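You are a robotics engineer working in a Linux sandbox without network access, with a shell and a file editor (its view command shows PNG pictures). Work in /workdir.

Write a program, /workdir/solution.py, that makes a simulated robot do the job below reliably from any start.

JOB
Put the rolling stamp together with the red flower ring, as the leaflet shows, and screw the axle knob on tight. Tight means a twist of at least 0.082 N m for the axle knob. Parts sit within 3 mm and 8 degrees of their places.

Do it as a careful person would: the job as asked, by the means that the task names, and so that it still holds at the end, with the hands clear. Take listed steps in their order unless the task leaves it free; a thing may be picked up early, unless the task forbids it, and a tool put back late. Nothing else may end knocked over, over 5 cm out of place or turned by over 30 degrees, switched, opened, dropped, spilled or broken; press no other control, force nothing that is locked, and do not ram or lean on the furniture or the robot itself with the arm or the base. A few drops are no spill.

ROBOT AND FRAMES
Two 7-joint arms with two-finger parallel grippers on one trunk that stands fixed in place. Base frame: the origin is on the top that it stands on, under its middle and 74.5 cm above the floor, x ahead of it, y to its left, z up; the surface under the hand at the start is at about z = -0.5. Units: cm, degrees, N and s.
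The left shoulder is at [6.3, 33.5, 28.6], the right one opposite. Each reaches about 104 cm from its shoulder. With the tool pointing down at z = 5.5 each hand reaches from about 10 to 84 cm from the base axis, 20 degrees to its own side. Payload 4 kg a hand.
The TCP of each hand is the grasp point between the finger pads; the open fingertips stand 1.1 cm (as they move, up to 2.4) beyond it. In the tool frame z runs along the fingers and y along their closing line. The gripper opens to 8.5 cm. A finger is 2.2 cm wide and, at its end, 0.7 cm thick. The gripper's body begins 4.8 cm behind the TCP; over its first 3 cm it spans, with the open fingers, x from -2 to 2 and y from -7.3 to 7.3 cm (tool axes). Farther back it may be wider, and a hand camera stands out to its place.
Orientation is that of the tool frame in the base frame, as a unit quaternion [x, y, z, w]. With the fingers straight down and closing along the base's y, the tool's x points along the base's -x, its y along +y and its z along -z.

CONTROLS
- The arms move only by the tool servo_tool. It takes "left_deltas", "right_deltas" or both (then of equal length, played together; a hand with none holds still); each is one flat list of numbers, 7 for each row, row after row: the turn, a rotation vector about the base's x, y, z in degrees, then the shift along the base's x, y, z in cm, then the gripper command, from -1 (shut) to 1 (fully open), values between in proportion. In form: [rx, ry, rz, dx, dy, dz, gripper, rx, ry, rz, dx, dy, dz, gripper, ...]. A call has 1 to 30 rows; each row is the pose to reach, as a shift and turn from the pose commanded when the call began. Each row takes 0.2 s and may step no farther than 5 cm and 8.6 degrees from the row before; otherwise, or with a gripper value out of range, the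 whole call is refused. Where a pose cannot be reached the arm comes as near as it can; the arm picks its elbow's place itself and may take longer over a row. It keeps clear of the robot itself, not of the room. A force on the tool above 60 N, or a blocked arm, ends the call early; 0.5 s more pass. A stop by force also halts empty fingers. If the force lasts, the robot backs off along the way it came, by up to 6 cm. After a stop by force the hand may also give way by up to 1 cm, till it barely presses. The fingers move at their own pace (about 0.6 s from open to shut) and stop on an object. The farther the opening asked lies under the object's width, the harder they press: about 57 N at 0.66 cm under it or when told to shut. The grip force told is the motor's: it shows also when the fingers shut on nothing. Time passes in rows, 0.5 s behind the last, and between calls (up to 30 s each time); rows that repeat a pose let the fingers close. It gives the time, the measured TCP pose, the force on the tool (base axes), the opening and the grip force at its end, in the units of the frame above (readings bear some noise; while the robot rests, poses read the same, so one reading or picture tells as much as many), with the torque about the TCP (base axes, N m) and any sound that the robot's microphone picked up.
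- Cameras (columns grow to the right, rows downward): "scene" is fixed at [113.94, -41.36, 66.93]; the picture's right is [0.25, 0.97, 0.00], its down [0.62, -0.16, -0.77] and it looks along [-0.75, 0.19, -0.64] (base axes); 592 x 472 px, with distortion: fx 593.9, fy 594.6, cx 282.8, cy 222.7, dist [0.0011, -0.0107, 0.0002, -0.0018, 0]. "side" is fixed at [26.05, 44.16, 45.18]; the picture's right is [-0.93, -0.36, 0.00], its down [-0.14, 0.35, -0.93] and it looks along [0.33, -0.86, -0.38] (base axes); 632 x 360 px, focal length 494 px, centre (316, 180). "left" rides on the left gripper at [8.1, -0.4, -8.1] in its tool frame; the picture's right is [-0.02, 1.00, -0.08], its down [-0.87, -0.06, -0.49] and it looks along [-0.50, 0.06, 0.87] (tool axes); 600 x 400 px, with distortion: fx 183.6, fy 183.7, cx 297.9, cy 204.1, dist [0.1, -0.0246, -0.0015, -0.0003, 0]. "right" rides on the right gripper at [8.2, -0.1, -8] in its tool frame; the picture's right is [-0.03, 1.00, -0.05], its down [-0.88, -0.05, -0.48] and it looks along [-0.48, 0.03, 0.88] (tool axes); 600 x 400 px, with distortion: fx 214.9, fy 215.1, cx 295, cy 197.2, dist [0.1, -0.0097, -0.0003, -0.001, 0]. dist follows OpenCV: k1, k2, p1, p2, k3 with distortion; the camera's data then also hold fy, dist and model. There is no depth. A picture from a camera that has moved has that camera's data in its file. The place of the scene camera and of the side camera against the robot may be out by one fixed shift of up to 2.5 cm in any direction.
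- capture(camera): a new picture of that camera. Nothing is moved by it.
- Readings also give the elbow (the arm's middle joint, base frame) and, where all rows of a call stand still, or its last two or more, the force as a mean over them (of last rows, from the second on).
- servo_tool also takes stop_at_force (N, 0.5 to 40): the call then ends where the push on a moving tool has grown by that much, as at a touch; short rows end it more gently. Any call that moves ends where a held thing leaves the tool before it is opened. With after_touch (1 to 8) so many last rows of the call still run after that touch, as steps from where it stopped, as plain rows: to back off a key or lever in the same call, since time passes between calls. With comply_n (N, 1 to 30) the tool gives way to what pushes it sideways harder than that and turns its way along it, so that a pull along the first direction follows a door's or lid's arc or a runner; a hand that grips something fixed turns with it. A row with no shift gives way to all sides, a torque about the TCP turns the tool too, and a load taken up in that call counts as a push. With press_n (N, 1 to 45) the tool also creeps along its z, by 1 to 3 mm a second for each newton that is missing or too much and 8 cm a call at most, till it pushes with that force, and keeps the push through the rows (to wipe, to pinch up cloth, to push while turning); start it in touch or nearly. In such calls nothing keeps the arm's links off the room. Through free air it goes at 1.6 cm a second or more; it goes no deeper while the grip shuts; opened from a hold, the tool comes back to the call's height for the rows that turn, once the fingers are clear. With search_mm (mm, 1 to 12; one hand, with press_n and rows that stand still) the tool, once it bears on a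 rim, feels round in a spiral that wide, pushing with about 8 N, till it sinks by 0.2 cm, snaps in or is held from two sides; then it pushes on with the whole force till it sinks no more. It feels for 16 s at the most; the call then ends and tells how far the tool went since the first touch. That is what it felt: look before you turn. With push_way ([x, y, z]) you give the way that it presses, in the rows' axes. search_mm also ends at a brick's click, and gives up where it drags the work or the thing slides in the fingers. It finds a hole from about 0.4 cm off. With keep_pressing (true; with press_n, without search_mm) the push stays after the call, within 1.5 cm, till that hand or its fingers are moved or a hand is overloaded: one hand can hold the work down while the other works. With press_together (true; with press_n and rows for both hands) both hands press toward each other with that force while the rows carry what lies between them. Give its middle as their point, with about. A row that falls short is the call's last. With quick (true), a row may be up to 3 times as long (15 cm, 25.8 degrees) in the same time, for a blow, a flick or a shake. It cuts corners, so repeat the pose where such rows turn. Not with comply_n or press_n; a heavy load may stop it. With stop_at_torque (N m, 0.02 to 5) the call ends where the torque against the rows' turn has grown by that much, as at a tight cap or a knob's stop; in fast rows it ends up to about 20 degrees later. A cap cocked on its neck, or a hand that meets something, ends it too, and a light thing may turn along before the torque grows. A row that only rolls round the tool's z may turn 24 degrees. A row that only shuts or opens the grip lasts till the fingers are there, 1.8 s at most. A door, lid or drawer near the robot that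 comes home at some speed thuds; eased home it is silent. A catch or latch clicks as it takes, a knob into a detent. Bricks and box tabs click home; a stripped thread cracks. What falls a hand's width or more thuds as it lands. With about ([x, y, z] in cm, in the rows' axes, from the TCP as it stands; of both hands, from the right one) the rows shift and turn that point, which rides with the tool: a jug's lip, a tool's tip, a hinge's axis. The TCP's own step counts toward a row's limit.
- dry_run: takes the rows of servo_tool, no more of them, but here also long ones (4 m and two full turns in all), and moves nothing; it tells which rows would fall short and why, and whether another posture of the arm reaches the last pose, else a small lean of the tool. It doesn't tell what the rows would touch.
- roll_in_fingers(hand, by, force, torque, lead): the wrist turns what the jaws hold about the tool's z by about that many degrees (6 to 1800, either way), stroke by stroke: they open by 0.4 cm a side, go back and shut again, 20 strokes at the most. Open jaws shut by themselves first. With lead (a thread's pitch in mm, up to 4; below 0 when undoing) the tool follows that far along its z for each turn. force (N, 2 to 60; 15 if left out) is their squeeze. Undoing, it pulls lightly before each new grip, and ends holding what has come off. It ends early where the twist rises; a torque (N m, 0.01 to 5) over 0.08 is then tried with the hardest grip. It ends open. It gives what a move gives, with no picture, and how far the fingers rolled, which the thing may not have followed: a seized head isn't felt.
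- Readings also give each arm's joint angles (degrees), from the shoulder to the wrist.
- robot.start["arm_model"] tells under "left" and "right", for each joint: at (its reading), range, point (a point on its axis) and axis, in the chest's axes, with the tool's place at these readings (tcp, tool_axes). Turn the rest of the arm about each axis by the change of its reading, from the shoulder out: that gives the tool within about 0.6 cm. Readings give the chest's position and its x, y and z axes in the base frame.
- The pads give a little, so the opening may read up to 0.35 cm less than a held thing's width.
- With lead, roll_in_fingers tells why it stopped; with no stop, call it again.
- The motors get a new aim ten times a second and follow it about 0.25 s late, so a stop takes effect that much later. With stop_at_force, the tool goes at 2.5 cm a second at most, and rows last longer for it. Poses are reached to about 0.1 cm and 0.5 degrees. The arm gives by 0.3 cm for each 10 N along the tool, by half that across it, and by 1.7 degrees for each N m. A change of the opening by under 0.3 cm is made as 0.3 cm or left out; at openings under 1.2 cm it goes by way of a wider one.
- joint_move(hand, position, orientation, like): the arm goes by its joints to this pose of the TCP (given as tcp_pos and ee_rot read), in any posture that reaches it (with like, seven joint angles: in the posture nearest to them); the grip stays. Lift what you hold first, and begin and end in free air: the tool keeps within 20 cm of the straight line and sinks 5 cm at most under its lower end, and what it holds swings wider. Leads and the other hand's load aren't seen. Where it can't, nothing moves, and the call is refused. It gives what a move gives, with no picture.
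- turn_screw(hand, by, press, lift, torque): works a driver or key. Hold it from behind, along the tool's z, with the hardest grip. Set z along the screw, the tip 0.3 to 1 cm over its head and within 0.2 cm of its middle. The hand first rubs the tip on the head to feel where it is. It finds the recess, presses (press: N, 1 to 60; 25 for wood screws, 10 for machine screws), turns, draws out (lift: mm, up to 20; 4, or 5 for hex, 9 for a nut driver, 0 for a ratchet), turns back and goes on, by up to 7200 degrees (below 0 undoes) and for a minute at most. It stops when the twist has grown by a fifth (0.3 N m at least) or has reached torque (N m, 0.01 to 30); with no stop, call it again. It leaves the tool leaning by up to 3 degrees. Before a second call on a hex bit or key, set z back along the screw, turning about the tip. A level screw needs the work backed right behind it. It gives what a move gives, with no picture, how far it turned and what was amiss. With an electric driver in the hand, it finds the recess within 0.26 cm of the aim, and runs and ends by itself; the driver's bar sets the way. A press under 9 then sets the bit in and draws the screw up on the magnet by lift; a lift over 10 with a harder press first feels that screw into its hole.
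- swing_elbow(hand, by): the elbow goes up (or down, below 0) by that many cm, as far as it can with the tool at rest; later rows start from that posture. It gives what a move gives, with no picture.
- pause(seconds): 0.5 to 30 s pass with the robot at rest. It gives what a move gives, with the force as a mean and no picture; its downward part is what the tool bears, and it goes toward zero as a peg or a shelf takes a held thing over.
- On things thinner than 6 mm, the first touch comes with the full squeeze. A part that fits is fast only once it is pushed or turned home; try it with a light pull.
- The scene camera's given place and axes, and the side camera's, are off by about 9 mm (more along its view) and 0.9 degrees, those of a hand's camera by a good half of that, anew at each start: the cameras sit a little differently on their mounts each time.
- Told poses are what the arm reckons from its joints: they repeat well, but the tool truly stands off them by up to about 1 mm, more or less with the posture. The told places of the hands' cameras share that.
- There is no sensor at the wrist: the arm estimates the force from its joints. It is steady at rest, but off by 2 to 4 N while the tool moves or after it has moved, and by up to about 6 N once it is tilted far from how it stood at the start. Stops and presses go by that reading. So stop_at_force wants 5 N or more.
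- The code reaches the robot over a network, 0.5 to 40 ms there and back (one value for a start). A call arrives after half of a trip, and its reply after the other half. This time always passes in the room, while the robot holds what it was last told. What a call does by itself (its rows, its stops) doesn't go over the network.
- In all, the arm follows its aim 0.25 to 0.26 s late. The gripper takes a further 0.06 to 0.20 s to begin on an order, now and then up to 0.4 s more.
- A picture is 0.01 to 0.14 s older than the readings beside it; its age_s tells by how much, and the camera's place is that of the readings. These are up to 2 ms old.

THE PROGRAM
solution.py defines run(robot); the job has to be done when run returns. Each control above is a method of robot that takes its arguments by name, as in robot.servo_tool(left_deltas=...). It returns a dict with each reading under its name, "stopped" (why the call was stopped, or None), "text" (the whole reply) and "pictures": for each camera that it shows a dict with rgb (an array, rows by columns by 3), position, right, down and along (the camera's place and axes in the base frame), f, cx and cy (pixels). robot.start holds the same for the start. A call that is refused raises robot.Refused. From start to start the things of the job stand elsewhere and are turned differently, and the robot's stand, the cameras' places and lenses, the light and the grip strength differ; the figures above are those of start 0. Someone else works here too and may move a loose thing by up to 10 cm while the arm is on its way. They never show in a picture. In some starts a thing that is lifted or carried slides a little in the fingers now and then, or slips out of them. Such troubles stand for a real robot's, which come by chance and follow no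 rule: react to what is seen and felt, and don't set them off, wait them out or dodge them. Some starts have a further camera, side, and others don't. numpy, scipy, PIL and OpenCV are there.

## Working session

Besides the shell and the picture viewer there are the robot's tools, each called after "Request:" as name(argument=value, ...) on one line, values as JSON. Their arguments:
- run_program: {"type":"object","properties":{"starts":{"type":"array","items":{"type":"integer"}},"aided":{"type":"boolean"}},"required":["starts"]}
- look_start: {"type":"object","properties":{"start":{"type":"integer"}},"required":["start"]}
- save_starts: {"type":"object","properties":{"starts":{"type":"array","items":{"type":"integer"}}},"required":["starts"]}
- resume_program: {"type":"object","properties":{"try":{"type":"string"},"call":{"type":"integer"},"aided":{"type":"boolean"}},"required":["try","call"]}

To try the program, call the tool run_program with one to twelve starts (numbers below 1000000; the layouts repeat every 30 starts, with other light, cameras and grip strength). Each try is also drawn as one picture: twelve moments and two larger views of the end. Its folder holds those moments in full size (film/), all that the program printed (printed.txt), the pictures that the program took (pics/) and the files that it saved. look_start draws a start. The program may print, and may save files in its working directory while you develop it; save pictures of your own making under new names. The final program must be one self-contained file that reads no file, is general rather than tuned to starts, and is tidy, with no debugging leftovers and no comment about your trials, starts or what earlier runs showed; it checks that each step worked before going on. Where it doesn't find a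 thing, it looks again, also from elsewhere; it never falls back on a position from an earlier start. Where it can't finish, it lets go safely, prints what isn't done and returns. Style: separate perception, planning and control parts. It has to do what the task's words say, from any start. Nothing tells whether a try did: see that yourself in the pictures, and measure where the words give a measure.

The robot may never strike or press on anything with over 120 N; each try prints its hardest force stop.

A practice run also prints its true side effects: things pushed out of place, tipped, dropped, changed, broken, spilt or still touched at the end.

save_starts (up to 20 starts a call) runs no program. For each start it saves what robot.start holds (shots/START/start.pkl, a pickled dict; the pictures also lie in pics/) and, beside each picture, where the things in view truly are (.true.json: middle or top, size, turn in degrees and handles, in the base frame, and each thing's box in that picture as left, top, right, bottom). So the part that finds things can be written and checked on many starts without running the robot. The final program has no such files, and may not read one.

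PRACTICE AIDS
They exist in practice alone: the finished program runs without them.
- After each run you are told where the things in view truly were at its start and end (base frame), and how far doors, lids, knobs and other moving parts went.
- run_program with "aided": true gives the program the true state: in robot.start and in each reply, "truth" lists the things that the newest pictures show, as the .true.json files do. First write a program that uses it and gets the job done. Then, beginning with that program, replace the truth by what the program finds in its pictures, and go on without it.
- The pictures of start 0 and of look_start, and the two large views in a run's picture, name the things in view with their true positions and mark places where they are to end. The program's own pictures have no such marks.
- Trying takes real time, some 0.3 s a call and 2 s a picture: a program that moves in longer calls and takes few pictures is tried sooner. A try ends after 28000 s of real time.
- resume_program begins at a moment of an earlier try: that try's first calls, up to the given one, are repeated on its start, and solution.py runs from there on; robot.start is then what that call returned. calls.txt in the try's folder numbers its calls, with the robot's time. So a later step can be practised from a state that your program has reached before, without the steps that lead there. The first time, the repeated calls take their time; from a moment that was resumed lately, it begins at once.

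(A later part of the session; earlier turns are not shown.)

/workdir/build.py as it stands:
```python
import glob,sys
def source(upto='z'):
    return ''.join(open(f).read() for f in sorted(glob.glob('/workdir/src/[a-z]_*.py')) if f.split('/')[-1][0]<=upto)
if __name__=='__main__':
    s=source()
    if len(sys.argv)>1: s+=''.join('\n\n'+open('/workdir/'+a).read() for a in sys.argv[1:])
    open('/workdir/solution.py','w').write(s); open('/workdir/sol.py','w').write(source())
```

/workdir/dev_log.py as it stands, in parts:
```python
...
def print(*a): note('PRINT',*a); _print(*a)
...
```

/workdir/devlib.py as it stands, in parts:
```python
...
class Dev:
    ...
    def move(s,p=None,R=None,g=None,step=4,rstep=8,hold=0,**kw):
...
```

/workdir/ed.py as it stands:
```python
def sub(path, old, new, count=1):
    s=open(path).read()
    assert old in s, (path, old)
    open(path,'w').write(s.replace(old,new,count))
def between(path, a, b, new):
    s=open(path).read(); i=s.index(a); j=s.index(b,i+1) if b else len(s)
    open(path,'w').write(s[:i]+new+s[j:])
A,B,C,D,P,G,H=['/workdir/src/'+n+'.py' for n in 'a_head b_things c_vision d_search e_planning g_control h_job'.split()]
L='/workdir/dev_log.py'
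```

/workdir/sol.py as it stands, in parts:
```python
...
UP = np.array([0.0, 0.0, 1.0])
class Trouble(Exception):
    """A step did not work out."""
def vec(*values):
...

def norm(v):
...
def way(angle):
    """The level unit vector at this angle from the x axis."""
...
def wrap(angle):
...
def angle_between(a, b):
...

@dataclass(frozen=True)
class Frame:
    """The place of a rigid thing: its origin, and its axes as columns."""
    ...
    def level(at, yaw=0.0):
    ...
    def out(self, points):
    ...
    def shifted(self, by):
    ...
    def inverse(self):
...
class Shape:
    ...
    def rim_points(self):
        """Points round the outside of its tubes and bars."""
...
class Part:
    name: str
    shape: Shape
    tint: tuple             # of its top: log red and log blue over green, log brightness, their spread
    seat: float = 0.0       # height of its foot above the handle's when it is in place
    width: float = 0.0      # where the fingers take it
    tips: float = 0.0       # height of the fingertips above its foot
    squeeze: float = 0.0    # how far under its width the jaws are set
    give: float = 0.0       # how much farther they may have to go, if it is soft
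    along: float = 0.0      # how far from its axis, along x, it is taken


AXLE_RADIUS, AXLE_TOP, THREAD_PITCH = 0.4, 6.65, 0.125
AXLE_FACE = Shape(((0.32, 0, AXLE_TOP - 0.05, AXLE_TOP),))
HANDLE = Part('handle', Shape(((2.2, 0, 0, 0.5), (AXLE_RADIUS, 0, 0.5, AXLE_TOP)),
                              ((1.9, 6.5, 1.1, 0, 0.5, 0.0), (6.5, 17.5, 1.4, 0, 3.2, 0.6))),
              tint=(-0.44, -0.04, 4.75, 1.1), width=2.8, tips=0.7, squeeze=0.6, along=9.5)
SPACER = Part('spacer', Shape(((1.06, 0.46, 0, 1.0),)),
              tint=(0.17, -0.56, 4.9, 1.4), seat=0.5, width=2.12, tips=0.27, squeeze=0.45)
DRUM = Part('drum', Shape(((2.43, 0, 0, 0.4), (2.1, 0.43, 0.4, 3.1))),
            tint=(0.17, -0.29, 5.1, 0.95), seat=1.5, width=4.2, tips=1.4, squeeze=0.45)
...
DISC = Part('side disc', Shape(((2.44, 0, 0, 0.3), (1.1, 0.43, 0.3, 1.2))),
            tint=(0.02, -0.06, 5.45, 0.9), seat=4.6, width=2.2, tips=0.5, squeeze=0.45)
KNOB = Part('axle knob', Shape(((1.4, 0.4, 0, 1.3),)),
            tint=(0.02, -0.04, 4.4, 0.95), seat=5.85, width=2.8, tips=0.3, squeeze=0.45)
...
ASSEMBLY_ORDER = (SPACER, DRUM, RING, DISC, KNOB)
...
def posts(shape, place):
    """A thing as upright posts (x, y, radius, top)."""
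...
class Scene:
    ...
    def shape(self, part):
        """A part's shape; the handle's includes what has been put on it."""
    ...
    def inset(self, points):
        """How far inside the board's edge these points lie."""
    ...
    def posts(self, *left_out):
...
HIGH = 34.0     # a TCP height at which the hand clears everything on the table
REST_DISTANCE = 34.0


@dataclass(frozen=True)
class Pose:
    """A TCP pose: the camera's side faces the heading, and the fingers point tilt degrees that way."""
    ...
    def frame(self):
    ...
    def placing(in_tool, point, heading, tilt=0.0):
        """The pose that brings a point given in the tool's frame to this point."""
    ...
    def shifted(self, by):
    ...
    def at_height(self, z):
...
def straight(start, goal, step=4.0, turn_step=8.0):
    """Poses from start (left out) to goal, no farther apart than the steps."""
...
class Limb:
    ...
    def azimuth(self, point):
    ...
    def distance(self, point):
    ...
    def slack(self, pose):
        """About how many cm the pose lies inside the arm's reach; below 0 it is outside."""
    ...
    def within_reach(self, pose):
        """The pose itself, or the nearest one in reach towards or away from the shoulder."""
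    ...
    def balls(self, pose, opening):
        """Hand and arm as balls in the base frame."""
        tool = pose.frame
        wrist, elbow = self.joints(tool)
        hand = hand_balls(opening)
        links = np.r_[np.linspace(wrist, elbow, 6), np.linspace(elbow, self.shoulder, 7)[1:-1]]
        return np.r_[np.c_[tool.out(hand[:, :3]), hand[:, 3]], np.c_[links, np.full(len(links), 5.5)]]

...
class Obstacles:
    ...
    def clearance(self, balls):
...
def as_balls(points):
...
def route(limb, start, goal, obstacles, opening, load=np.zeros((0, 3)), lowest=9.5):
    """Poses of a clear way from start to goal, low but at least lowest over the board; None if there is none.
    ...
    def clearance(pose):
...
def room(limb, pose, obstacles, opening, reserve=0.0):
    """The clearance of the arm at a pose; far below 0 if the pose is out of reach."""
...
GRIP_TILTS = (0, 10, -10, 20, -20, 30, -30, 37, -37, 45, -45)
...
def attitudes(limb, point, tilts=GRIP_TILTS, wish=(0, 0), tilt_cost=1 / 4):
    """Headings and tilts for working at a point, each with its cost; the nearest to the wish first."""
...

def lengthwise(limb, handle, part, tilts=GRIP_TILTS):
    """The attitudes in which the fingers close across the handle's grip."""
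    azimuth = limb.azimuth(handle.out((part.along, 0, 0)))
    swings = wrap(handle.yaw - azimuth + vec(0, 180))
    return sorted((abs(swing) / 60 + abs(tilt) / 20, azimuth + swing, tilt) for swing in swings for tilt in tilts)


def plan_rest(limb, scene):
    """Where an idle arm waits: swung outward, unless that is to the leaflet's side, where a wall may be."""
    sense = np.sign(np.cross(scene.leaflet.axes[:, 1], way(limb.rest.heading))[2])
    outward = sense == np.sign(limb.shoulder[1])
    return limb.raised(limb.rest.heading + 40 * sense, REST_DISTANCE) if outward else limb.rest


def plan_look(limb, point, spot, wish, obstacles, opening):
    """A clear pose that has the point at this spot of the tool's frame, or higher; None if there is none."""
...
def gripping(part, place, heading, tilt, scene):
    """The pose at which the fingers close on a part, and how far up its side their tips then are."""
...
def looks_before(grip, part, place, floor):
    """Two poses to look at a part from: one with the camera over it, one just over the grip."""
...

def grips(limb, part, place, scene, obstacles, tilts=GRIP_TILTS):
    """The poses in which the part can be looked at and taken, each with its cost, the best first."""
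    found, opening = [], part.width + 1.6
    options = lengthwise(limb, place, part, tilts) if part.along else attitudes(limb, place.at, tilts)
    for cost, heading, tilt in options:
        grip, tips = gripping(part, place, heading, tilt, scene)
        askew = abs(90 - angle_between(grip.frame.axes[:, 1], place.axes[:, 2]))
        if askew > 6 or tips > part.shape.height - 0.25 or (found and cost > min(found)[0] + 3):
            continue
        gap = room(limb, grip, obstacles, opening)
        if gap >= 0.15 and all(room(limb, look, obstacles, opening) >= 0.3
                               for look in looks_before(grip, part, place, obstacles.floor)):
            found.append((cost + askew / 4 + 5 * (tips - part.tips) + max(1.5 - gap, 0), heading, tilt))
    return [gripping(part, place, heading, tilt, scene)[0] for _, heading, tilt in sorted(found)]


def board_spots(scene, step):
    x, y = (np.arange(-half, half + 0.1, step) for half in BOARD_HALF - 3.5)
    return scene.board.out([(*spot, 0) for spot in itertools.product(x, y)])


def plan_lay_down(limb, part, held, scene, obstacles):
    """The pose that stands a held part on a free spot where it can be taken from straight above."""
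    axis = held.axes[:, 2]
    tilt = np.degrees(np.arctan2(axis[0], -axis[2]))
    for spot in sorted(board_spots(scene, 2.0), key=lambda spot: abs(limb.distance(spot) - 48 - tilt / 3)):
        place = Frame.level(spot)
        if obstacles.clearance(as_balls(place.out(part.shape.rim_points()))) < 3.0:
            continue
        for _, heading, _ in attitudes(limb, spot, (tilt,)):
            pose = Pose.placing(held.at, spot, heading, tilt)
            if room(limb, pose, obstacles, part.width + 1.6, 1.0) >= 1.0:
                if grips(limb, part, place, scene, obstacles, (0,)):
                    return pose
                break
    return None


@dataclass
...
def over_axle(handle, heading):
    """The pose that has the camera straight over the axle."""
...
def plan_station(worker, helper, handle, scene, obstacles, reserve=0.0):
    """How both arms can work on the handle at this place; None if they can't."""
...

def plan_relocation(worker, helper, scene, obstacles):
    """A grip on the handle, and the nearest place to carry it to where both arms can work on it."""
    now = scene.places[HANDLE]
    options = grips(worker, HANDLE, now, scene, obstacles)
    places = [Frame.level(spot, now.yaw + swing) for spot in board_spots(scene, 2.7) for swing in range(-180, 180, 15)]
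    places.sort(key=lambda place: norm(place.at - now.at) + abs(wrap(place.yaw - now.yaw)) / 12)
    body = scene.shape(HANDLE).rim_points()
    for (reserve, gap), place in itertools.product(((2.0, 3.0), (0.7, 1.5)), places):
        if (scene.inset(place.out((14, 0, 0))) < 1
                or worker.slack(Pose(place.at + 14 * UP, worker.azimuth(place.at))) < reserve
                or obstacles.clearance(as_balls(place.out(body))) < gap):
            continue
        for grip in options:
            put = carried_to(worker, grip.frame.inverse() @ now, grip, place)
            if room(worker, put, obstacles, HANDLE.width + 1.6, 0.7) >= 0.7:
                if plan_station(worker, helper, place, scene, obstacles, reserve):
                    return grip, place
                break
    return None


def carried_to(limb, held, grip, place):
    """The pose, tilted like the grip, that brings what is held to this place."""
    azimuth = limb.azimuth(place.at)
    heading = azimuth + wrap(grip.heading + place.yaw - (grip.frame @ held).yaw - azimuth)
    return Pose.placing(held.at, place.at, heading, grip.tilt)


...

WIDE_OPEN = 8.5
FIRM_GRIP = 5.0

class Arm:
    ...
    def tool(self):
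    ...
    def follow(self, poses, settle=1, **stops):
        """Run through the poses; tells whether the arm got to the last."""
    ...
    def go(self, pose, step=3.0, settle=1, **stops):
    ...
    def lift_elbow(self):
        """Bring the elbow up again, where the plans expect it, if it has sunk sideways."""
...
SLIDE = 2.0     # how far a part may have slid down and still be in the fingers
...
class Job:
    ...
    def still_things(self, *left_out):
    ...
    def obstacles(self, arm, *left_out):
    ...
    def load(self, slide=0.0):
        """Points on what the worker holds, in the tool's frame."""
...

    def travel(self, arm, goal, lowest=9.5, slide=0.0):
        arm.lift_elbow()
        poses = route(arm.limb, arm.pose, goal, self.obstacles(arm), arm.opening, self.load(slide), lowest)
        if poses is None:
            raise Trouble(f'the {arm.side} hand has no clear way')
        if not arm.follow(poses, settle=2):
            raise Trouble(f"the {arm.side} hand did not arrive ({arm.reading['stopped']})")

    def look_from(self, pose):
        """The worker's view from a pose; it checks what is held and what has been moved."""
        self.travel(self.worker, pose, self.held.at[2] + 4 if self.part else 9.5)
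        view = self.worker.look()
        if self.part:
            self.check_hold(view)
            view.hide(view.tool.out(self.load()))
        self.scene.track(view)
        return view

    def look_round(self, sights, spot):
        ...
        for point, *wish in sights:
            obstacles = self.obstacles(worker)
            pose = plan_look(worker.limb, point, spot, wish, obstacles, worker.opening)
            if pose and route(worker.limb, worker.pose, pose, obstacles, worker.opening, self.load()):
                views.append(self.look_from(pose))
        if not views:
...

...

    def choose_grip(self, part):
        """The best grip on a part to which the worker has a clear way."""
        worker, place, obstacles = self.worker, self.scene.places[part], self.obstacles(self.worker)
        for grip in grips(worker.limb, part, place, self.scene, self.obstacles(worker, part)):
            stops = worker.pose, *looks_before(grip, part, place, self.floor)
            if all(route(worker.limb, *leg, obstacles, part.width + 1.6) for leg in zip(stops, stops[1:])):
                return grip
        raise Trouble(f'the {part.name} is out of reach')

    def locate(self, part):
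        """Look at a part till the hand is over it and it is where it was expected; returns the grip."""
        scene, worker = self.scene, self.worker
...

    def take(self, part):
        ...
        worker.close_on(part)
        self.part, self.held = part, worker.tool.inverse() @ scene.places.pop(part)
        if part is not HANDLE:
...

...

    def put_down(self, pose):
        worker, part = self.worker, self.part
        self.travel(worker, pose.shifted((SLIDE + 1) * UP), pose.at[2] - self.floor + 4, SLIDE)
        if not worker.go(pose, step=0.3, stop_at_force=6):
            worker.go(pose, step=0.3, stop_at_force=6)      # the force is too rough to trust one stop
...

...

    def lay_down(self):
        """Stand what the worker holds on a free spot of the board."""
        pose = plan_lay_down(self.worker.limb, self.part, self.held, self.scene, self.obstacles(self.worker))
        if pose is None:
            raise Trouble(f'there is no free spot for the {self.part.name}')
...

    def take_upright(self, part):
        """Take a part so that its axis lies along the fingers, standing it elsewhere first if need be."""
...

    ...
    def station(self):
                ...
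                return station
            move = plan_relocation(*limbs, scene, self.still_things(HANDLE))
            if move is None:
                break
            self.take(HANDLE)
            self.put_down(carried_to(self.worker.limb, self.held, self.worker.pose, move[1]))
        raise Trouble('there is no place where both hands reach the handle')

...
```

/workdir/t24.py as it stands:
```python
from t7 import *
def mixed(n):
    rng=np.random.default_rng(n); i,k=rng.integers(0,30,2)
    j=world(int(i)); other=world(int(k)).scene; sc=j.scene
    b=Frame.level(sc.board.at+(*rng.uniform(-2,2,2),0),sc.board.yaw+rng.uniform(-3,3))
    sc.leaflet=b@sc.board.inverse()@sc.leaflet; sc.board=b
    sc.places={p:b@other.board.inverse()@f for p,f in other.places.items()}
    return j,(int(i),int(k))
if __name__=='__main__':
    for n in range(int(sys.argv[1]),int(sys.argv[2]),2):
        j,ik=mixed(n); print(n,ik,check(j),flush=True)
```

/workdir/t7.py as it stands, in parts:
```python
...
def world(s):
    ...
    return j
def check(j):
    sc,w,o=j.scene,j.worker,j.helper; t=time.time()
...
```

View /workdir/v/a.png

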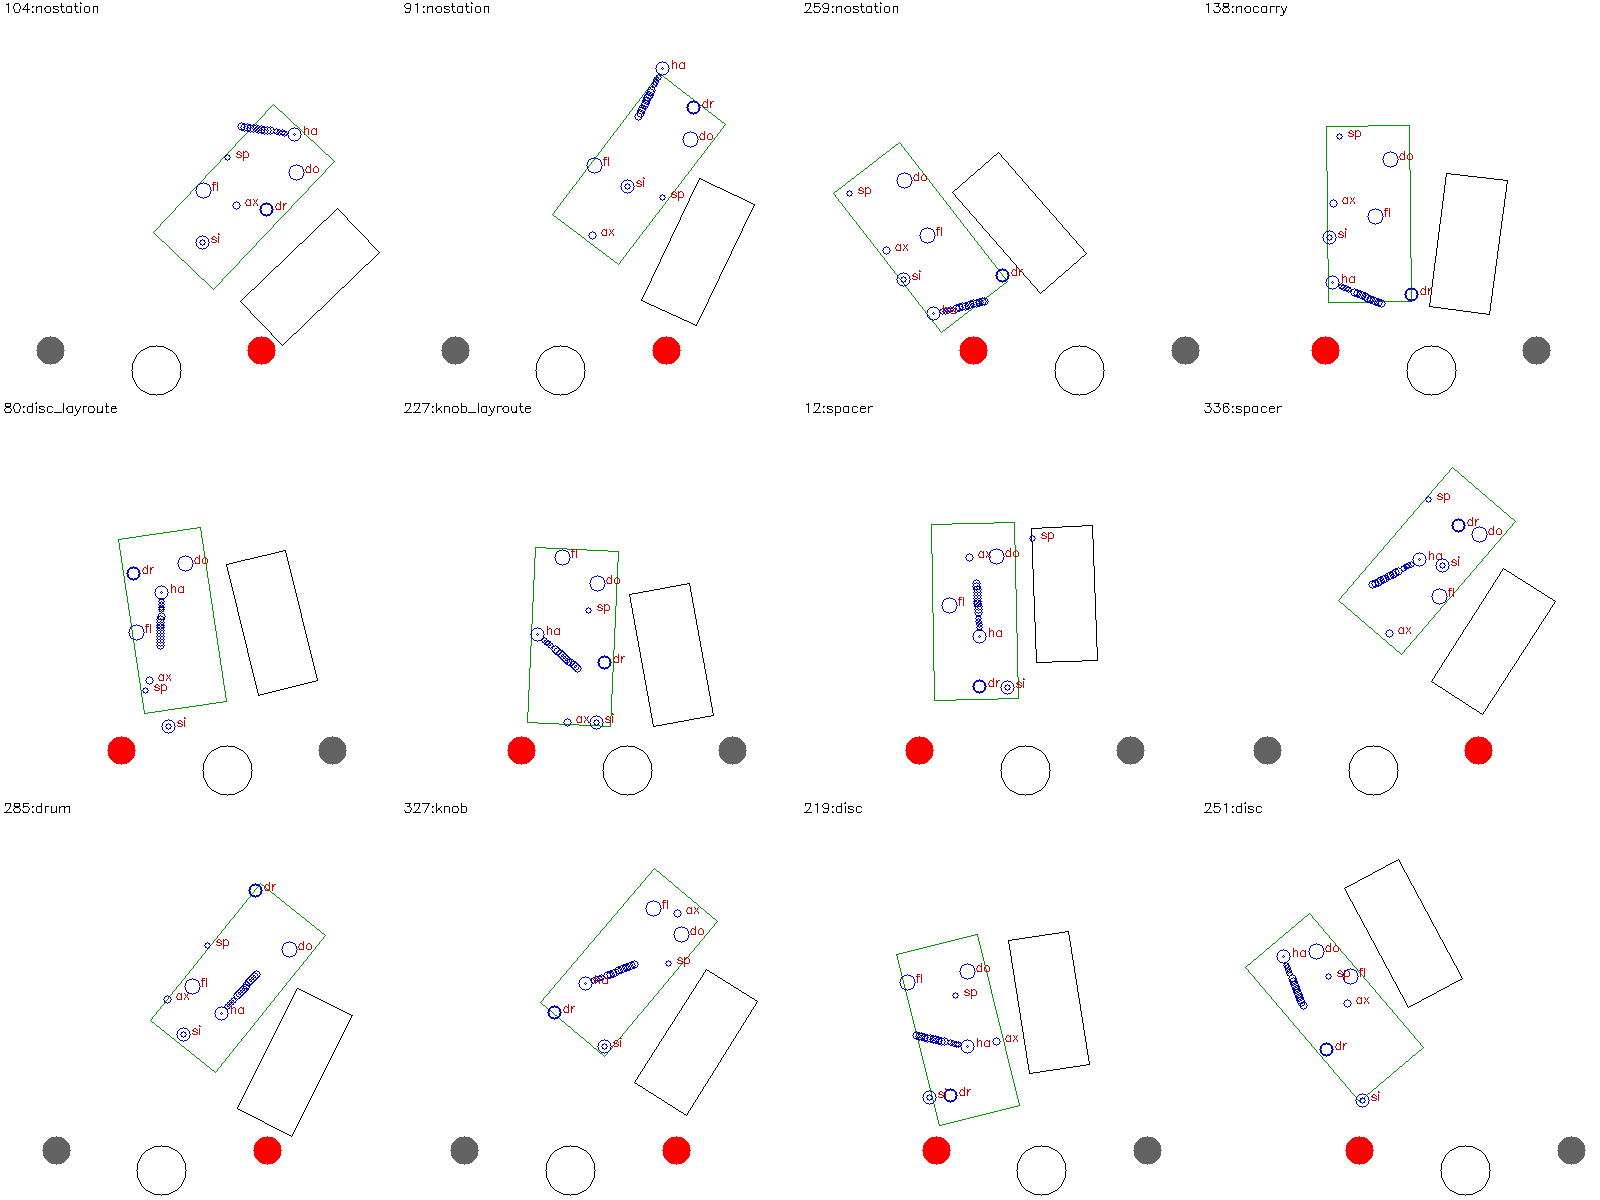

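```bash
cd /workdir && export OMP_NUM_THREADS=1 && cat > t26.py <<'E'
from t24 import *
import collections
def why(n,part):
    j,_=mixed(n); sc=j.scene; limb=j.worker.limb
    for p in ASSEMBLY_ORDER:
        if p is part or part is HANDLE: break
        sc.places.pop(p)
    place=sc.places[part]; ob=j.obstacles(j.worker,part); op=part.width+1.6
    print(n,part.name,'dist %.1f tilt %.0f inset %.1f'%(limb.distance(place.out((part.along,0,0))),place.tilt,sc.inset(place.at)),'grips',len(grips(limb,part,place,sc,ob)))
    rows=[]
    for cost,h,t in (lengthwise(limb,place,part) if part.along else attitudes(limb,place.at)):
        g,tips=gripping(part,place,h,t,sc); L=looks_before(g,part,place,ob.floor)
        ask=abs(90 - angle_between(g.frame.axes[:, 1], place.axes[:, 2]))
        v=[limb.slack(p) for p in (g,*L)]+[ob.clearance(limb.balls(p,op)) for p in (g,*L)]+[part.shape.height-0.25-tips,6-ask]
        rows.append((sum(min(x,0) for x in v),round(h-limb.azimuth(place.at)),t,np.round(v,1).tolist()))
    for r in sorted(rows,reverse=True)[:3]: print('   ',r[1:])
if __name__=='__main__':
    for n,p in ((336,SPACER),(285,DRUM),(327,KNOB),(219,DISC),(251,DISC),(378,DISC),(104,HANDLE),(91,HANDLE),(259,HANDLE),(206,HANDLE),(262,HANDLE)): why(n,p)
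E
python t26.py
```

```text
336 spacer dist 80.0 tilt 0 inset 0.9 grips 0
    (45, 37, [4.5, 9.4, 4.4, 0.2, 1.6, 0.3, 0.2, 6.0])
    (30, 37, [8.3, 16.0, 8.2, 0.2, 1.6, 0.3, 0.2, 6.0])
    (15, 45, [14.0, 22.0, 14.1, 0.1, 1.5, 0.2, 0.1, 6.0])
285 drum dist 81.5 tilt 0 inset 0.2 grips 0
    (0, 45, [13.5, 21.6, 13.5, -0.2, 1.4, 0.2, 1.1, 6.0])
    (0, 37, [10.0, 20.7, 9.9, -0.3, 1.4, 0.0, 1.1, 6.0])
    (-15, 45, [12.4, 22.5, 12.5, -0.3, 1.2, 0.0, 1.1, 6.0])
327 axle knob dist 74.1 tilt 0 inset 6.1 grips 0
    (-135, -37, [9.0, 8.2, 9.0, -0.0, 0.1, 0.1, 0.4, 6.0])
    (-120, -37, [5.5, 4.2, 5.5, -0.1, 0.0, 0.0, 0.4, 6.0])
    (60, 37, [5.5, 7.2, 5.5, -0.1, 1.2, 0.0, 0.4, 6.0])
219 side disc dist 16.9 tilt 0 inset -0.7 grips 0
    (60, -30, [2.6, 1.9, 2.8, 3.4, 6.8, 5.6, -0.3, 6.0])
    (45, -30, [4.5, 3.4, 4.7, 3.4, 7.3, 5.6, -0.3, 6.0])
    (30, -30, [5.9, 4.6, 6.1, 3.4, 7.1, 5.6, -0.3, 6.0])
251 side disc dist 15.7 tilt 0 inset -0.3 grips 0
    (60, -30, [1.6, 0.9, 1.8, 3.4, 5.7, 5.6, -0.4, 6.0])
    (45, -30, [3.4, 2.5, 3.6, 3.4, 6.1, 5.6, -0.4, 6.0])
    (30, -30, [4.8, 3.6, 4.9, 3.4, 5.9, 5.6, -0.4, 6.0])
378 side disc dist 13.5 tilt 0 inset -0.3 grips 0
    (45, -30, [1.5, 0.6, 1.6, 3.4, 4.0, 5.6, -0.3, 6.0])
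    (30, -30, [2.7, 1.6, 2.9, 3.4, 3.7, 5.6, -0.3, 6.0])
    (15, -30, [3.4, 2.2, 3.6, 3.4, 3.8, 5.6, -0.3, 6.0])
104 handle dist 69.0 tilt 0 inset 2.5 grips 0
    (90, 10, [3.3, 1.6, 2.4, -1.0, -0.4, -0.5, 5.6, 6.0])
    (-90, -20, [3.5, 1.2, 2.7, -1.0, -0.3, -0.5, 5.5, 6.0])
    (90, 0, [2.8, 1.3, 1.8, -1.0, -0.3, -0.6, 5.7, 6.0])
91 handle dist 79.8 tilt 0 inset -1.9 grips 0
    (153, -45, [0.6, 0.4, 0.6, -0.3, 0.8, 0.2, 5.3, 6.0])
    (-27, 45, [10.9, 18.7, 10.9, -0.3, 0.9, 0.2, 5.3, 6.0])
    (-27, 37, [8.3, 16.1, 8.0, -0.5, 1.0, 0.1, 5.4, 6.0])
259 handle dist 14.2 tilt 0 inset 1.5 grips 2
    (57, -45, [1.3, 3.2, 1.4, 0.6, 4.5, 4.5, 5.3, 6.0])
    (-123, -45, [1.4, 3.4, 1.6, 0.6, 4.5, 4.6, 5.3, 6.0])
    (-123, -37, [-1.7, 1.2, -0.7, 2.1, 4.3, 4.0, 5.4, 6.0])
206 handle dist 78.8 tilt 0 inset 2.5 grips 0
    (90, 0, [-7.0, -8.4, -7.9, -0.8, 0.7, -0.1, 5.7, 6.0])
    (90, 10, [-6.5, -8.2, -7.4, -1.8, 0.2, -0.7, 5.6, 6.0])
    (90, -10, [-7.8, -9.0, -8.6, -0.0, 0.9, 0.8, 5.6, 6.0])
262 handle dist 77.4 tilt 0 inset 2.5 grips 0
    (93, 0, [-5.5, -7.3, -6.4, 0.1, 0.0, 0.4, 5.7, 6.0])
    (-87, -10, [-5.4, -7.6, -6.2, -0.3, 0.7, 0.0, 5.6, 6.0])
    (93, 10, [-5.4, -7.5, -6.2, -0.3, -0.6, 0.0, 5.6, 6.0])
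```

```bash
cd /workdir && export OMP_NUM_THREADS=1 && python - <<'E'
from ed import *
sub(P,"""        return np.r_[np.c_[tool.out(hand[:, :3]), hand[:, 3]], np.c_[links, np.full(len(links), 5.5)]]""",
"""        radii = np.minimum(3.7 + norm(links - self.shoulder) / 15, 5.5)     # the elbow may stray sideways
        return np.r_[np.c_[tool.out(hand[:, :3]), hand[:, 3]], np.c_[links, radii]]""")
E
python build.py dev_log.py; cat > t27.py <<'E'
from t24 import *
import t7,sol
def spy(limb,start,goal,obstacles,opening,load=np.zeros((0,3)),lowest=9.5):
    r=sol.route(limb,start,goal,obstacles,opening,load,lowest)
    if r is None:
        cl=lambda pose: obstacles.clearance(np.r_[limb.balls(pose, opening), as_balls(pose.frame.out(load))])
        f=lambda p:'(%s h%.0f t%.0f d%.0f sl %.1f cl %.1f)'%(p.at.round(1),p.heading-limb.azimuth(p.at),p.tilt,limb.distance(p.at),limb.slack(p),cl(p))
        print('  start',f(start),'goal',f(goal))
        for height in (*(obstacles.floor + lowest + vec(0, 4, 10)), HIGH - 6, HIGH):
            up, over = (limb.within_reach(p.at_height(height)) if p.at[2] < height else p for p in (start, goal))
            for crossing in (straight, limb.swing):
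                corners = [start, up, *crossing(up, over), goal]
                P=[pose for a, b in zip(corners, corners[1:]) if a is not b for pose in straight(a, b, step=2.0)]
                print('   h %.0f'%height,f(min(P,key=limb.slack)),f(min(P,key=cl)))
    return r
t7.route=spy
for n in sys.argv[1:]: print(n,check(mixed(int(n))[0]))
E
python t27.py 80 227 138 89
```

```text
  start ([13.9 17.8  2.9] h0 t-30 d17 sl 6.6 cl 2.0) goal ([38.1 10.8  6.6] h0 t-30 d39 sl 17.3 cl 3.0)
   h 8 ([13.9 17.8  4.5] h0 t-30 d17 sl 6.7 cl 2.1) ([27.7 13.8  7.6] h-5 t-30 d29 sl 18.8 cl -1.9)
   h 8 ([13.9 17.8  4.5] h0 t-30 d17 sl 6.7 cl 2.1) ([25.9 11.5  7.6] h0 t-30 d29 sl 19.2 cl -3.8)
   h 12 ([13.9 17.8  4.7] h0 t-30 d17 sl 6.7 cl 2.2) ([24.3 14.8 11.6] h-6 t-30 d26 sl 16.4 cl -2.9)
   h 12 ([13.9 17.8  4.7] h0 t-30 d17 sl 6.7 cl 2.2) ([27.4 11.2 11.6] h-0 t-30 d31 sl 20.5 cl -4.5)
   h 18 ([13.9 17.8  4.8] h0 t-30 d17 sl 6.8 cl 2.2) ([24.3 14.8 17.6] h-6 t-30 d26 sl 18.1 cl -4.6)
   h 18 ([13.9 17.8  4.8] h0 t-30 d17 sl 6.8 cl 2.2) ([24.6 11.9 17.6] h-0 t-30 d28 sl 17.0 cl -6.9)
   h 28 ([38.1 10.8 28. ] h0 t-30 d39 sl 3.6 cl 4.2) ([22.5 15.3 28. ] h-6 t-30 d24 sl 9.5 cl -2.0)
   h 28 ([38.1 10.8 28. ] h0 t-30 d39 sl 3.6 cl 4.2) ([23.2 12.4 28. ] h0 t-30 d27 sl 8.7 cl -3.6)
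   h 34 ([35.7 12.5 34. ] h0 t-30 d36 sl 0.2 cl 3.1) ([28.4 14.3 34. ] h-4 t-30 d29 sl 2.9 cl -1.1)
   h 34 ([35.7 12.5 34. ] h0 t-30 d36 sl 0.2 cl 3.1) ([27.9 12.3 34. ] h-0 t-30 d30 sl 2.5 cl -2.9)
80 l  stroke 150 off 132 | -20 0 0 -30NOLAYROUTE -10 0.7s
  start ([15.  18.3  3.5] h0 t-20 d17 sl 2.1 cl 3.7) goal ([39.4  8.4  6.5] h0 t-20 d41 sl 19.5 cl 1.6)
   h 8 ([15.  18.3  5.5] h0 t-20 d17 sl 2.4 cl 5.7) ([30.7 11.9  7.5] h-4 t-20 d32 sl 17.7 cl -0.9)
   h 8 ([15.  18.3  5.5] h0 t-20 d17 sl 2.4 cl 5.7) ([30.1  9.9  7.5] h0 t-20 d33 sl 18.7 cl -2.7)
   h 12 ([15.  18.3  5.5] h0 t-20 d17 sl 2.4 cl 5.7) ([28.9 12.6 11.5] h-4 t-20 d31 sl 16.9 cl -2.2)
   h 12 ([15.  18.3  5.5] h0 t-20 d17 sl 2.4 cl 5.7) ([27.2 10.8 11.5] h0 t-20 d31 sl 17.0 cl -4.2)
   h 18 ([15.  18.3  5.5] h0 t-20 d17 sl 2.4 cl 5.7) ([28.9 12.6 17.5] h-4 t-20 d31 sl 18.3 cl -1.8)
   h 18 ([15.  18.3  5.5] h0 t-20 d17 sl 2.4 cl 5.7) ([27.2 10.8 17.5] h0 t-20 d31 sl 18.3 cl -3.6)
   h 28 ([15.  18.3 28. ] h0 t-20 d17 sl 0.4 cl 7.5) ([30.7 11.9 28. ] h-4 t-20 d32 sl 11.5 cl -1.7)
   h 28 ([15.  18.3 28. ] h0 t-20 d17 sl 0.4 cl 7.5) ([28.7 10.4 28. ] h-0 t-20 d32 sl 11.6 cl -3.4)
   h 34 ([16.  16.6 34. ] h0 t-20 d19 sl 0.3 cl 5.1) ([29.4 11.9 34. ] h-4 t-20 d31 sl 6.6 cl -1.4)
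   h 34 ([16.  16.6 34. ] h0 t-20 d19 sl 0.3 cl 5.1) ([29.2  9.8 34. ] h-0 t-20 d33 sl 6.2 cl -2.7)
227 l  stroke 150 off 128 | 0 10 0 -10 -20NOLAYROUTE 1.1s
  start ([23.2 21.5  3.4] h-80 t-30 d21 sl 2.1 cl 3.0) goal ([36.  16.1  6.4] h-54 t-30 d34 sl 19.6 cl -3.3)
   h 7 ([23.2 21.5  5.4] h-80 t-30 d21 sl 2.2 cl 4.5) ([34.4 16.8  7.4] h-57 t-30 d33 sl 17.5 cl -4.0)
   h 7 ([23.2 21.5  5.4] h-80 t-30 d21 sl 2.2 cl 4.5) ([34.7 16.5  7.4] h-57 t-30 d33 sl 17.9 cl -4.1)
   h 11 ([23.2 21.5  5.4] h-80 t-30 d21 sl 2.2 cl 4.5) ([36.  16.1 11.4] h-54 t-30 d34 sl 20.3 cl -5.0)
   h 11 ([23.2 21.5  5.4] h-80 t-30 d21 sl 2.2 cl 4.5) ([36.  16.1 11.4] h-54 t-30 d34 sl 20.3 cl -5.0)
   h 17 ([23.2 21.5  5.4] h-80 t-30 d21 sl 2.2 cl 4.5) ([32.8 17.4 17.4] h-61 t-30 d31 sl 17.8 cl -6.6)
   h 17 ([23.2 21.5  5.4] h-80 t-30 d21 sl 2.2 cl 4.5) ([33.4 17.  17.4] h-59 t-30 d32 sl 18.7 cl -7.1)
   h 28 ([23.2 21.5 28. ] h-80 t-30 d21 sl 1.9 cl 5.0) ([36.  16.1 10.3] h-54 t-30 d34 sl 20.1 cl -5.0)
   h 28 ([23.2 21.5 28. ] h-80 t-30 d21 sl 1.9 cl 5.0) ([36.  16.1 10.3] h-54 t-30 d34 sl 20.1 cl -5.0)
   h 34 ([24.  20.9 34. ] h-80 t-30 d22 sl 0.0 cl 5.4) ([36.  16.1 10.4] h-54 t-30 d34 sl 20.1 cl -5.0)
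   h 34 ([24.  20.9 34. ] h-80 t-30 d22 sl 0.0 cl 5.4) ([36.  16.1 10.4] h-54 t-30 d34 sl 20.1 cl -5.0)
138 l NO CARRY move 9 cm 30 deg (tilt -30) stroke 150 off 90 | 0 0 0 0 0 1.2s
  start ([22.2 25.7  3.7] h-84 t-37 d18 sl 0.9 cl 2.1) goal ([35.5 21.3  6.7] h-57 t-37 d32 sl 18.8 cl -2.3)
   h 8 ([22.2 25.7  5.7] h-84 t-37 d18 sl 1.0 cl 3.2) ([33.9 21.9  7.7] h-61 t-37 d30 sl 16.5 cl -2.4)
   h 8 ([22.2 25.7  5.7] h-84 t-37 d18 sl 1.0 cl 3.2) ([34.2 21.7  7.7] h-60 t-37 d30 sl 17.0 cl -2.5)
   h 12 ([22.2 25.7  5.7] h-84 t-37 d18 sl 1.0 cl 3.2) ([33.9 21.9 11.7] h-61 t-37 d30 sl 17.1 cl -3.7)
   h 12 ([22.2 25.7  5.7] h-84 t-37 d18 sl 1.0 cl 3.2) ([32.8 22.1 11.7] h-63 t-37 d29 sl 15.7 cl -3.8)
   h 18 ([22.2 25.7  5.7] h-84 t-37 d18 sl 1.0 cl 3.2) ([32.2 22.4 17.7] h-64 t-37 d28 sl 16.3 cl -5.8)
   h 18 ([22.2 25.7  5.7] h-84 t-37 d18 sl 1.0 cl 3.2) ([31.5 22.5 17.7] h-65 t-37 d28 sl 15.5 cl -6.0)
   h 28 ([22.2 25.7  5.5] h-84 t-37 d18 sl 1.0 cl 3.2) ([30.5 22.9 28. ] h-68 t-37 d27 sl 11.9 cl -3.5)
   h 28 ([22.2 25.7  5.5] h-84 t-37 d18 sl 1.0 cl 3.2) ([30.1 22.9 28. ] h-68 t-37 d26 sl 11.6 cl -3.7)
   h 34 ([24.  24.8 34. ] h-84 t-37 d20 sl 0.3 cl 4.7) ([35.5 21.3 12.5] h-57 t-37 d32 sl 19.5 cl -2.8)
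   h 34 ([24.  24.8 34. ] h-84 t-37 d20 sl 0.3 cl 4.7) ([35.5 21.3 12.5] h-57 t-37 d32 sl 19.5 cl -2.8)
89 l NO CARRY move 9 cm 30 deg (tilt -37) stroke 150 off 96 | 0 0 0 0 0 0.8s
```

```bash
cd /workdir && export OMP_NUM_THREADS=1 && grep -n "1\.6\b" src/e_planning.py src/h_job.py; cat > t28.py <<'E'
from t7 import *
for s in range(30):
    j=world(s); h=j.scene.places[HANDLE]; g=h.out((9.5,0,0)); L=j.worker.limb
    P=np.array(j.scene.posts(HANDLE)); body=np.array(posts(HANDLE.shape,h))
    gap=(norm(P[:,None,:2]-body[:,:2])-P[:,None,2]-body[:,2]).min()
    print(s,'d %.0f cross %.0f gap %.1f base r %.0f'%(L.distance(g),abs(wrap(2*(h.yaw-L.azimuth(g)))/2),gap,norm(g[:2])),end=' | ' if s%3<2 else '\n')
E
python t28.py
```

```text
src/e_planning.py:237:    found, opening = [], part.width + 1.6
src/e_planning.py:266:            if room(limb, pose, obstacles, part.width + 1.6, 1.0) >= 1.0:
src/e_planning.py:348:            if room(worker, put, obstacles, HANDLE.width + 1.6, 0.7) >= 0.7:
src/h_job.py:122:        scene.board, _ = fit(BOARD, board, views, (1.5, 1.5, 0.001, 0.001, 0.001, 1.5), search=1.6)
src/h_job.py:150:            if all(route(worker.limb, *leg, obstacles, part.width + 1.6) for leg in zip(stops, stops[1:])):
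src/h_job.py:159:            grip, worker.opening = self.choose_grip(part), part.width + 1.6
0 d 47 cross 86 gap 7.6 base r 56 | 1 d 52 cross 47 gap 7.4 base r 61 | 2 d 37 cross 67 gap 6.3 base r 61
3 d 37 cross 49 gap 5.7 base r 62 | 4 d 44 cross 28 gap 3.8 base r 49 | 5 d 55 cross 32 gap 3.8 base r 54
6 d 44 cross 14 gap 4.9 base r 69 | 7 d 48 cross 24 gap 4.9 base r 62 | 8 d 72 cross 31 gap 10.3 base r 83
9 d 45 cross 46 gap 4.5 base r 55 | 10 d 46 cross 2 gap 4.7 base r 50 | 11 d 59 cross 22 gap 10.1 base r 60
12 d 40 cross 86 gap 2.7 base r 47 | 13 d 25 cross 11 gap 3.7 base r 56 | 14 d 33 cross 71 gap 4.8 base r 57
15 d 63 cross 35 gap 3.0 base r 67 | 16 d 71 cross 57 gap 5.9 base r 78 | 17 d 39 cross 85 gap 6.0 base r 52
18 d 46 cross 1 gap 3.0 base r 60 | 19 d 38 cross 13 gap 8.3 base r 47 | 20 d 47 cross 13 gap 5.5 base r 59
21 d 57 cross 2 gap 3.2 base r 65 | 22 d 58 cross 56 gap 3.5 base r 67 | 23 d 43 cross 80 gap 2.4 base r 66
24 d 54 cross 29 gap 2.3 base r 71 | 25 d 59 cross 51 gap 7.0 base r 75 | 26 d 56 cross 28 gap 4.5 base r 66
27 d 40 cross 9 gap 5.9 base r 50 | 28 d 34 cross 22 gap 2.9 base r 53 | 29 d 44 cross 3 gap 7.5 base r 48
```

```bash
cd /workdir && export OMP_NUM_THREADS=1 && cp -r src src_035 && python - <<'E'
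from ed import *
sub(G,"WIDE_OPEN = 8.5\n","")
sub(P,"REST_DISTANCE = 34.0\n","REST_DISTANCE = 34.0\nWIDE_OPEN = 8.5\n")
sub(B,"""    along: float = 0.0      # how far from its axis, along x, it is taken
""","""    along: float = 0.0      # how far from its axis, along x, it is taken

    @property
    def opening(self):
        \"\"\"Of the jaws that come down round it.\"\"\"
        return self.width + 1.6
""")
between(P,"def lengthwise(","def plan_rest",'''def lengthwise(limb, handle, part, tilts=GRIP_TILTS, skews=(0,)):
    """The attitudes in which the fingers close across the handle's grip."""
    azimuth = limb.azimuth(handle.out((part.along, 0, 0)))
    return sorted((abs(swing) / 60 + abs(tilt) / 20 + abs(skew) / 3, azimuth + swing, tilt)
                  for skew in skews for swing in wrap(handle.yaw + skew - azimuth + vec(0, 180)) for tilt in tilts)


''')
between(P,"def grips(","def board_spots",'''def squared_up(part, place, grip):
    """A part's place once the jaws have closed on it: they turn the handle parallel to them."""
    if part is not HANDLE:
        return place
    yaw = place.yaw + wrap(2 * (grip.heading - place.yaw)) / 2
    return Frame.level(place.out((part.along, 0, 0)) - part.along * way(yaw), yaw)


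def opening_for(part, place, grip):
    return part.opening if norm(squared_up(part, place, grip).at - place.at) < 1.5 else WIDE_OPEN


def grips(limb, part, place, scene, obstacles, tilts=GRIP_TILTS):
    """The poses in which the part can be looked at and taken, the best first."""
    found = []
    options = lengthwise(limb, place, part, tilts, GRIP_SKEWS) if part is HANDLE else attitudes(limb, place.at, tilts)
    for cost, heading, tilt in options:
        grip, tips = gripping(part, place, heading, tilt, scene)
        cant = abs(90 - angle_between(grip.frame.axes[:, 1], place.axes[:, 2]))
        if cant > 6 or tips > part.shape.height - 0.25 or (found and cost > min(found)[0] + 3):
            continue
        opening = opening_for(part, place, grip)
        gap = room(limb, grip, obstacles, opening)
        if opening > part.opening:
            gap = min(gap, obstacles.clearance(as_balls(squared_up(part, place, grip).out(part.shape.rim_points()))))
        if gap >= 0.15 and all(room(limb, look, obstacles, opening) >= 0.3
                               for look in looks_before(grip, part, place, obstacles.floor)):
            found.append((cost + cant / 4 + 5 * (tips - part.tips) + max(1.5 - gap, 0), heading, tilt))
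    return [gripping(part, place, heading, tilt, scene)[0] for _, heading, tilt in sorted(found)]


''')
between(P,"def plan_lay_down(","@dataclass\nclass Station",'''def plan_lay_down(limb, part, held, scene, obstacles):
    """The poses that stand a held part on a free spot where it can be taken from straight above."""
    axis = held.axes[:, 2]
    tilt = np.degrees(np.arctan2(axis[0], -axis[2]))
    body = scene.shape(part).rim_points()
    for spot in sorted(board_spots(scene, 2.0), key=lambda spot: abs(limb.distance(spot) - 48 - tilt / 3)):
        for _, heading, _ in attitudes(limb, spot, (tilt,)):
            pose = Pose.placing(held.at, spot, heading, tilt)
            place = Frame.level(spot, (pose.frame @ held).yaw)
            if (scene.inset(place.out(body)).min() > 0 and obstacles.clearance(as_balls(place.out(body))) >= 3.0
                    and room(limb, pose, obstacles, part.opening, 1.0) >= 1.0):
                if grips(limb, part, place, scene, obstacles, (0,)):
                    yield pose
                break


''')
between(P,"def plan_relocation(","def carried_to",'''def plan_relocation(worker, helper, grip, held, scene, obstacles):
    """The poses that stand the held handle where both arms can work on it, the nearest first."""
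    now = grip.frame @ held
    places = [Frame.level(spot, now.yaw + swing) for spot in board_spots(scene, 2.7) for swing in range(-180, 180, 15)]
    places.sort(key=lambda place: norm(place.at - now.at) + abs(wrap(place.yaw - now.yaw)) / 12)
    body = scene.shape(HANDLE).rim_points()
    for (reserve, gap), place in itertools.product(((2.0, 3.0), (0.7, 1.5)), places):
        if (scene.inset(place.out((14, 0, 0))) < 1
                or worker.slack(Pose(place.at + 14 * UP, worker.azimuth(place.at))) < reserve
                or obstacles.clearance(as_balls(place.out(body))) < gap):
            continue
        pose = carried_to(worker, held, grip, place)
        if (room(worker, pose, obstacles, HANDLE.opening, 0.7) >= 0.7
                and plan_station(worker, helper, place, scene, obstacles, reserve)):
            yield pose


''')
between(H,"    def travel(","    def look_from",'''    def way_to(self, arm, goal, lowest=9.5, slide=0.0):
        return route(arm.limb, arm.pose, goal, self.obstacles(arm), arm.opening, self.load(slide), lowest)

    def travel(self, arm, goal, lowest=9.5, slide=0.0):
        arm.lift_elbow()
        poses = self.way_to(arm, goal, lowest, slide)
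        if poses is None:
            raise Trouble(f'the {arm.side} hand has no clear way')
        if not arm.follow(poses, settle=2):
            raise Trouble(f"the {arm.side} hand did not arrive ({arm.reading['stopped']})")

''')
sub(H,"""            obstacles = self.obstacles(worker)
            pose = plan_look(worker.limb, point, spot, wish, obstacles, worker.opening)
            if pose and route(worker.limb, worker.pose, pose, obstacles, worker.opening, self.load()):
""","""            pose = plan_look(worker.limb, point, spot, wish, self.obstacles(worker), worker.opening)
            if pose and self.way_to(worker, pose):
""")
between(H,"    def choose_grip(","    def locate",'''    def choose_grip(self, part):
        """The best grip on a part to which the worker has a clear way, and the opening of the jaws before it."""
        worker, place, obstacles = self.worker, self.scene.places[part], self.obstacles(self.worker)
        for grip in grips(worker.limb, part, place, self.scene, self.obstacles(worker, part)):
            stops = worker.pose, *looks_before(grip, part, place, self.floor)
            opening = opening_for(part, place, grip)
            if all(route(worker.limb, *leg, obstacles, opening) for leg in zip(stops, stops[1:])):
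                return grip, opening
        raise Trouble(f'the {part.name} is out of reach')

''')
sub(H,"grip, worker.opening = self.choose_grip(part), part.width + 1.6","grip, worker.opening = self.choose_grip(part)")
sub(H,"worker.tool.inverse() @ scene.places.pop(part)","worker.tool.inverse() @ squared_up(part, scene.places.pop(part), grip)")
between(H,"    def put_down(","        if not worker.go(pose, step=0.3",'''    def put_down(self, poses):
        """Stand what the worker holds on the board, at the first of these poses that it has a clear way to."""
        worker, part = self.worker, self.part
        for pose in poses:
            approach = pose.shifted((SLIDE + 1) * UP), pose.at[2] - self.floor + 4, SLIDE
            if self.way_to(worker, *approach):
                break
        else:
            raise Trouble(f'there is no fit place for the {part.name}')
        self.travel(worker, *approach)
''')
between(H,"    def lay_down(","    def take_upright",'''    def lay_down(self):
        self.put_down(plan_lay_down(self.worker.limb, self.part, self.held, self.scene, self.obstacles(self.worker)))

''')
sub(H,"""            move = plan_relocation(*limbs, scene, self.still_things(HANDLE))
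            if move is None:
                break
            self.take(HANDLE)
            self.put_down(carried_to(self.worker.limb, self.held, self.worker.pose, move[1]))
""","""            self.take(HANDLE)
            self.put_down(plan_relocation(*limbs, self.worker.pose, self.held, scene, self.still_things()))
""")
between('/workdir/t7.py',"def check(j):","if __name__",'''def first_way(j,poses):
    for pose in poses:
        if j.way_to(j.worker,pose.shifted((SLIDE + 1) * UP), pose.at[2] - j.floor + 4, SLIDE): return pose
def check(j):
    sc,w,o=j.scene,j.worker,j.helper; t=time.time()
    st=plan_station(w.limb,o.limb,sc.places[HANDLE],sc,j.still_things(HANDLE)); msg=''
    for _ in range(2):
      if st is None:
        old=sc.places[HANDLE]
        try: g,op=j.choose_grip(HANDLE)
        except Trouble: return 'NO HANDLE GRIP'
        j.part,j.held=HANDLE,g.frame.inverse()@squared_up(HANDLE,sc.places.pop(HANDLE),g); w.pose=g; w.opening=2.2
        put=first_way(j,plan_relocation(w.limb,o.limb,g,j.held,sc,j.still_things()))
        if put is None:
            msg+='TWOSTEP '; put=first_way(j,plan_lay_down(w.limb,HANDLE,j.held,sc,j.obstacles(w)))
        if put is None: return 'NO STATION %.0fs'%(time.time()-t)
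        j.part=None; new=put.frame@j.held; new=Frame.level(new.at,new.yaw); w.pose=put.at_height(12)
        sc.places[HANDLE]=new; msg+='move %.0f cm %.0f deg (tilt %d%s)'%(norm(new.at-old.at),wrap(new.yaw-old.yaw),g.tilt,' SKEW' if op>5 else '')
        st=plan_station(w.limb,o.limb,sc.places[HANDLE],sc,j.still_things(HANDLE))
    if st is None: return 'NO STATION'
    msg+=' stroke %.0f off %.0f |'%(st.stroke[0]-st.stroke[1],wrap(st.heading-st.handle.yaw)); G=[]; w.pose=watch=over_axle(st.handle,st.heading)
    if not route(w.limb,watch,Pose(st.handle.at+10*UP,st.heading),j.obstacles(w),4): msg+=' NOWATCH'
    for part in ASSEMBLY_ORDER:
        w.pose=watch
        try:
            g,_=j.choose_grip(part); txt='%d'%g.tilt; j.part,j.held=part,g.frame.inverse()@sc.places.pop(part); w.pose=g; w.opening=part.width
            if g.tilt:
                txt+='' if first_way(j,plan_lay_down(w.limb,part,j.held,sc,j.obstacles(w))) else 'NOLAY'
            elif not route(w.limb,g,watch,j.obstacles(w),part.width,j.load(),j.held.at[2]+4): txt+='NOROUTE'
        except Trouble: txt='NONE(%.0f)'%w.limb.distance(sc.places.pop(part).at)
        G.append(txt); j.part=None
    return '%s %s %s %.1fs'%(w.side[0],msg,' '.join(G),time.time()-t)
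''')
E
python build.py dev_log.py; cp o0.txt p0.txt; cp o1.txt p1.txt; (python t7.py 0 > o0.txt & python t7.py 1 > o1.txt; wait); cat o0.txt o1.txt | sort -n
```

```text
0 r  stroke 150 off -80 | 0 0 0 -10 0 0.4sTraceback (most recent call last):
  File "/workdir/t7.py", line 59, in <module>
    for s in range(int(sys.argv[1]),30,2): print(s,check(world(s)),flush=True)
                                                   ~~~~~^^^^^^^^^^
  File "/workdir/t7.py", line 35, in check
    try: g,op=j.choose_grip(HANDLE)
              ~~~~~~~~~~~~~^^^^^^^^
  File "/workdir/sol.py", line 1388, in choose_grip
    for grip in grips(worker.limb, part, place, self.scene, self.obstacles(worker, part)):
                ~~~~~^^^^^^^^^^^^^^^^^^^^^^^^^^^^^^^^^^^^^^^^^^^^^^^^^^^^^^^^^^^^^^^^^^^^
  File "/workdir/sol.py", line 1014, in grips
    options = lengthwise(limb, place, part, tilts, GRIP_SKEWS) if part is HANDLE else attitudes(limb, place.at, tilts)
                                                   ^^^^^^^^^^
NameError: name 'GRIP_SKEWS' is not defined
Traceback (most recent call last):
  File "/workdir/t7.py", line 59, in <module>
    for s in range(int(sys.argv[1]),30,2): print(s,check(world(s)),flush=True)
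                                                   ~~~~~^^^^^^^^^^
  File "/workdir/t7.py", line 35, in check
    try: g,op=j.choose_grip(HANDLE)
              ~~~~~~~~~~~~~^^^^^^^^
  File "/workdir/sol.py", line 1388, in choose_grip
    for grip in grips(worker.limb, part, place, self.scene, self.obstacles(worker, part)):
                ~~~~~^^^^^^^^^^^^^^^^^^^^^^^^^^^^^^^^^^^^^^^^^^^^^^^^^^^^^^^^^^^^^^^^^^^^
  File "/workdir/sol.py", line 1014, in grips
    options = lengthwise(limb, place, part, tilts, GRIP_SKEWS) if part is HANDLE else attitudes(limb, place.at, tilts)
                                                   ^^^^^^^^^^
NameError: name 'GRIP_SKEWS' is not defined
```

```bash
cd /workdir && export OMP_NUM_THREADS=1 && (timeout 570 python t24.py 0 400 > o0.txt &  timeout 570 python t24.py 1 400 > o1.txt; wait); cat o0.txt o1.txt | wc -l; grep -h "NO\|SKEW\|TWO" o0.txt o1.txt
```

```text
0Traceback (most recent call last):
  File "/workdir/t24.py", line 11, in <module>
    j,ik=mixed(n); print(n,ik,check(j),flush=True)
                              ~~~~~^^^
  File "/workdir/t7.py", line 35, in check
    try: g,op=j.choose_grip(HANDLE)
              ~~~~~~~~~~~~~^^^^^^^^
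  File "/workdir/sol.py", line 1388, in choose_grip
    for grip in grips(worker.limb, part, place, self.scene, self.obstacles(worker, part)):
                ~~~~~^^^^^^^^^^^^^^^^^^^^^^^^^^^^^^^^^^^^^^^^^^^^^^^^^^^^^^^^^^^^^^^^^^^^
  File "/workdir/sol.py", line 1014, in grips
    options = lengthwise(limb, place, part, tilts, GRIP_SKEWS) if part is HANDLE else attitudes(limb, place.at, tilts)
                                                   ^^^^^^^^^^
NameError: name 'GRIP_SKEWS' is not defined
Traceback (most recent call last):
  File "/workdir/t24.py", line 11, in <module>
    j,ik=mixed(n); print(n,ik,check(j),flush=True)
                              ~~~~~^^^
  File "/workdir/t7.py", line 35, in check
    try: g,op=j.choose_grip(HANDLE)
              ~~~~~~~~~~~~~^^^^^^^^
  File "/workdir/sol.py", line 1388, in choose_grip
    for grip in grips(worker.limb, part, place, self.scene, self.obstacles(worker, part)):
                ~~~~~^^^^^^^^^^^^^^^^^^^^^^^^^^^^^^^^^^^^^^^^^^^^^^^^^^^^^^^^^^^^^^^^^^^^
  File "/workdir/sol.py", line 1014, in grips
    options = lengthwise(limb, place, part, tilts, GRIP_SKEWS) if part is HANDLE else attitudes(limb, place.at, tilts)
                                                   ^^^^^^^^^^
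NameError: name 'GRIP_SKEWS' is not defined
```

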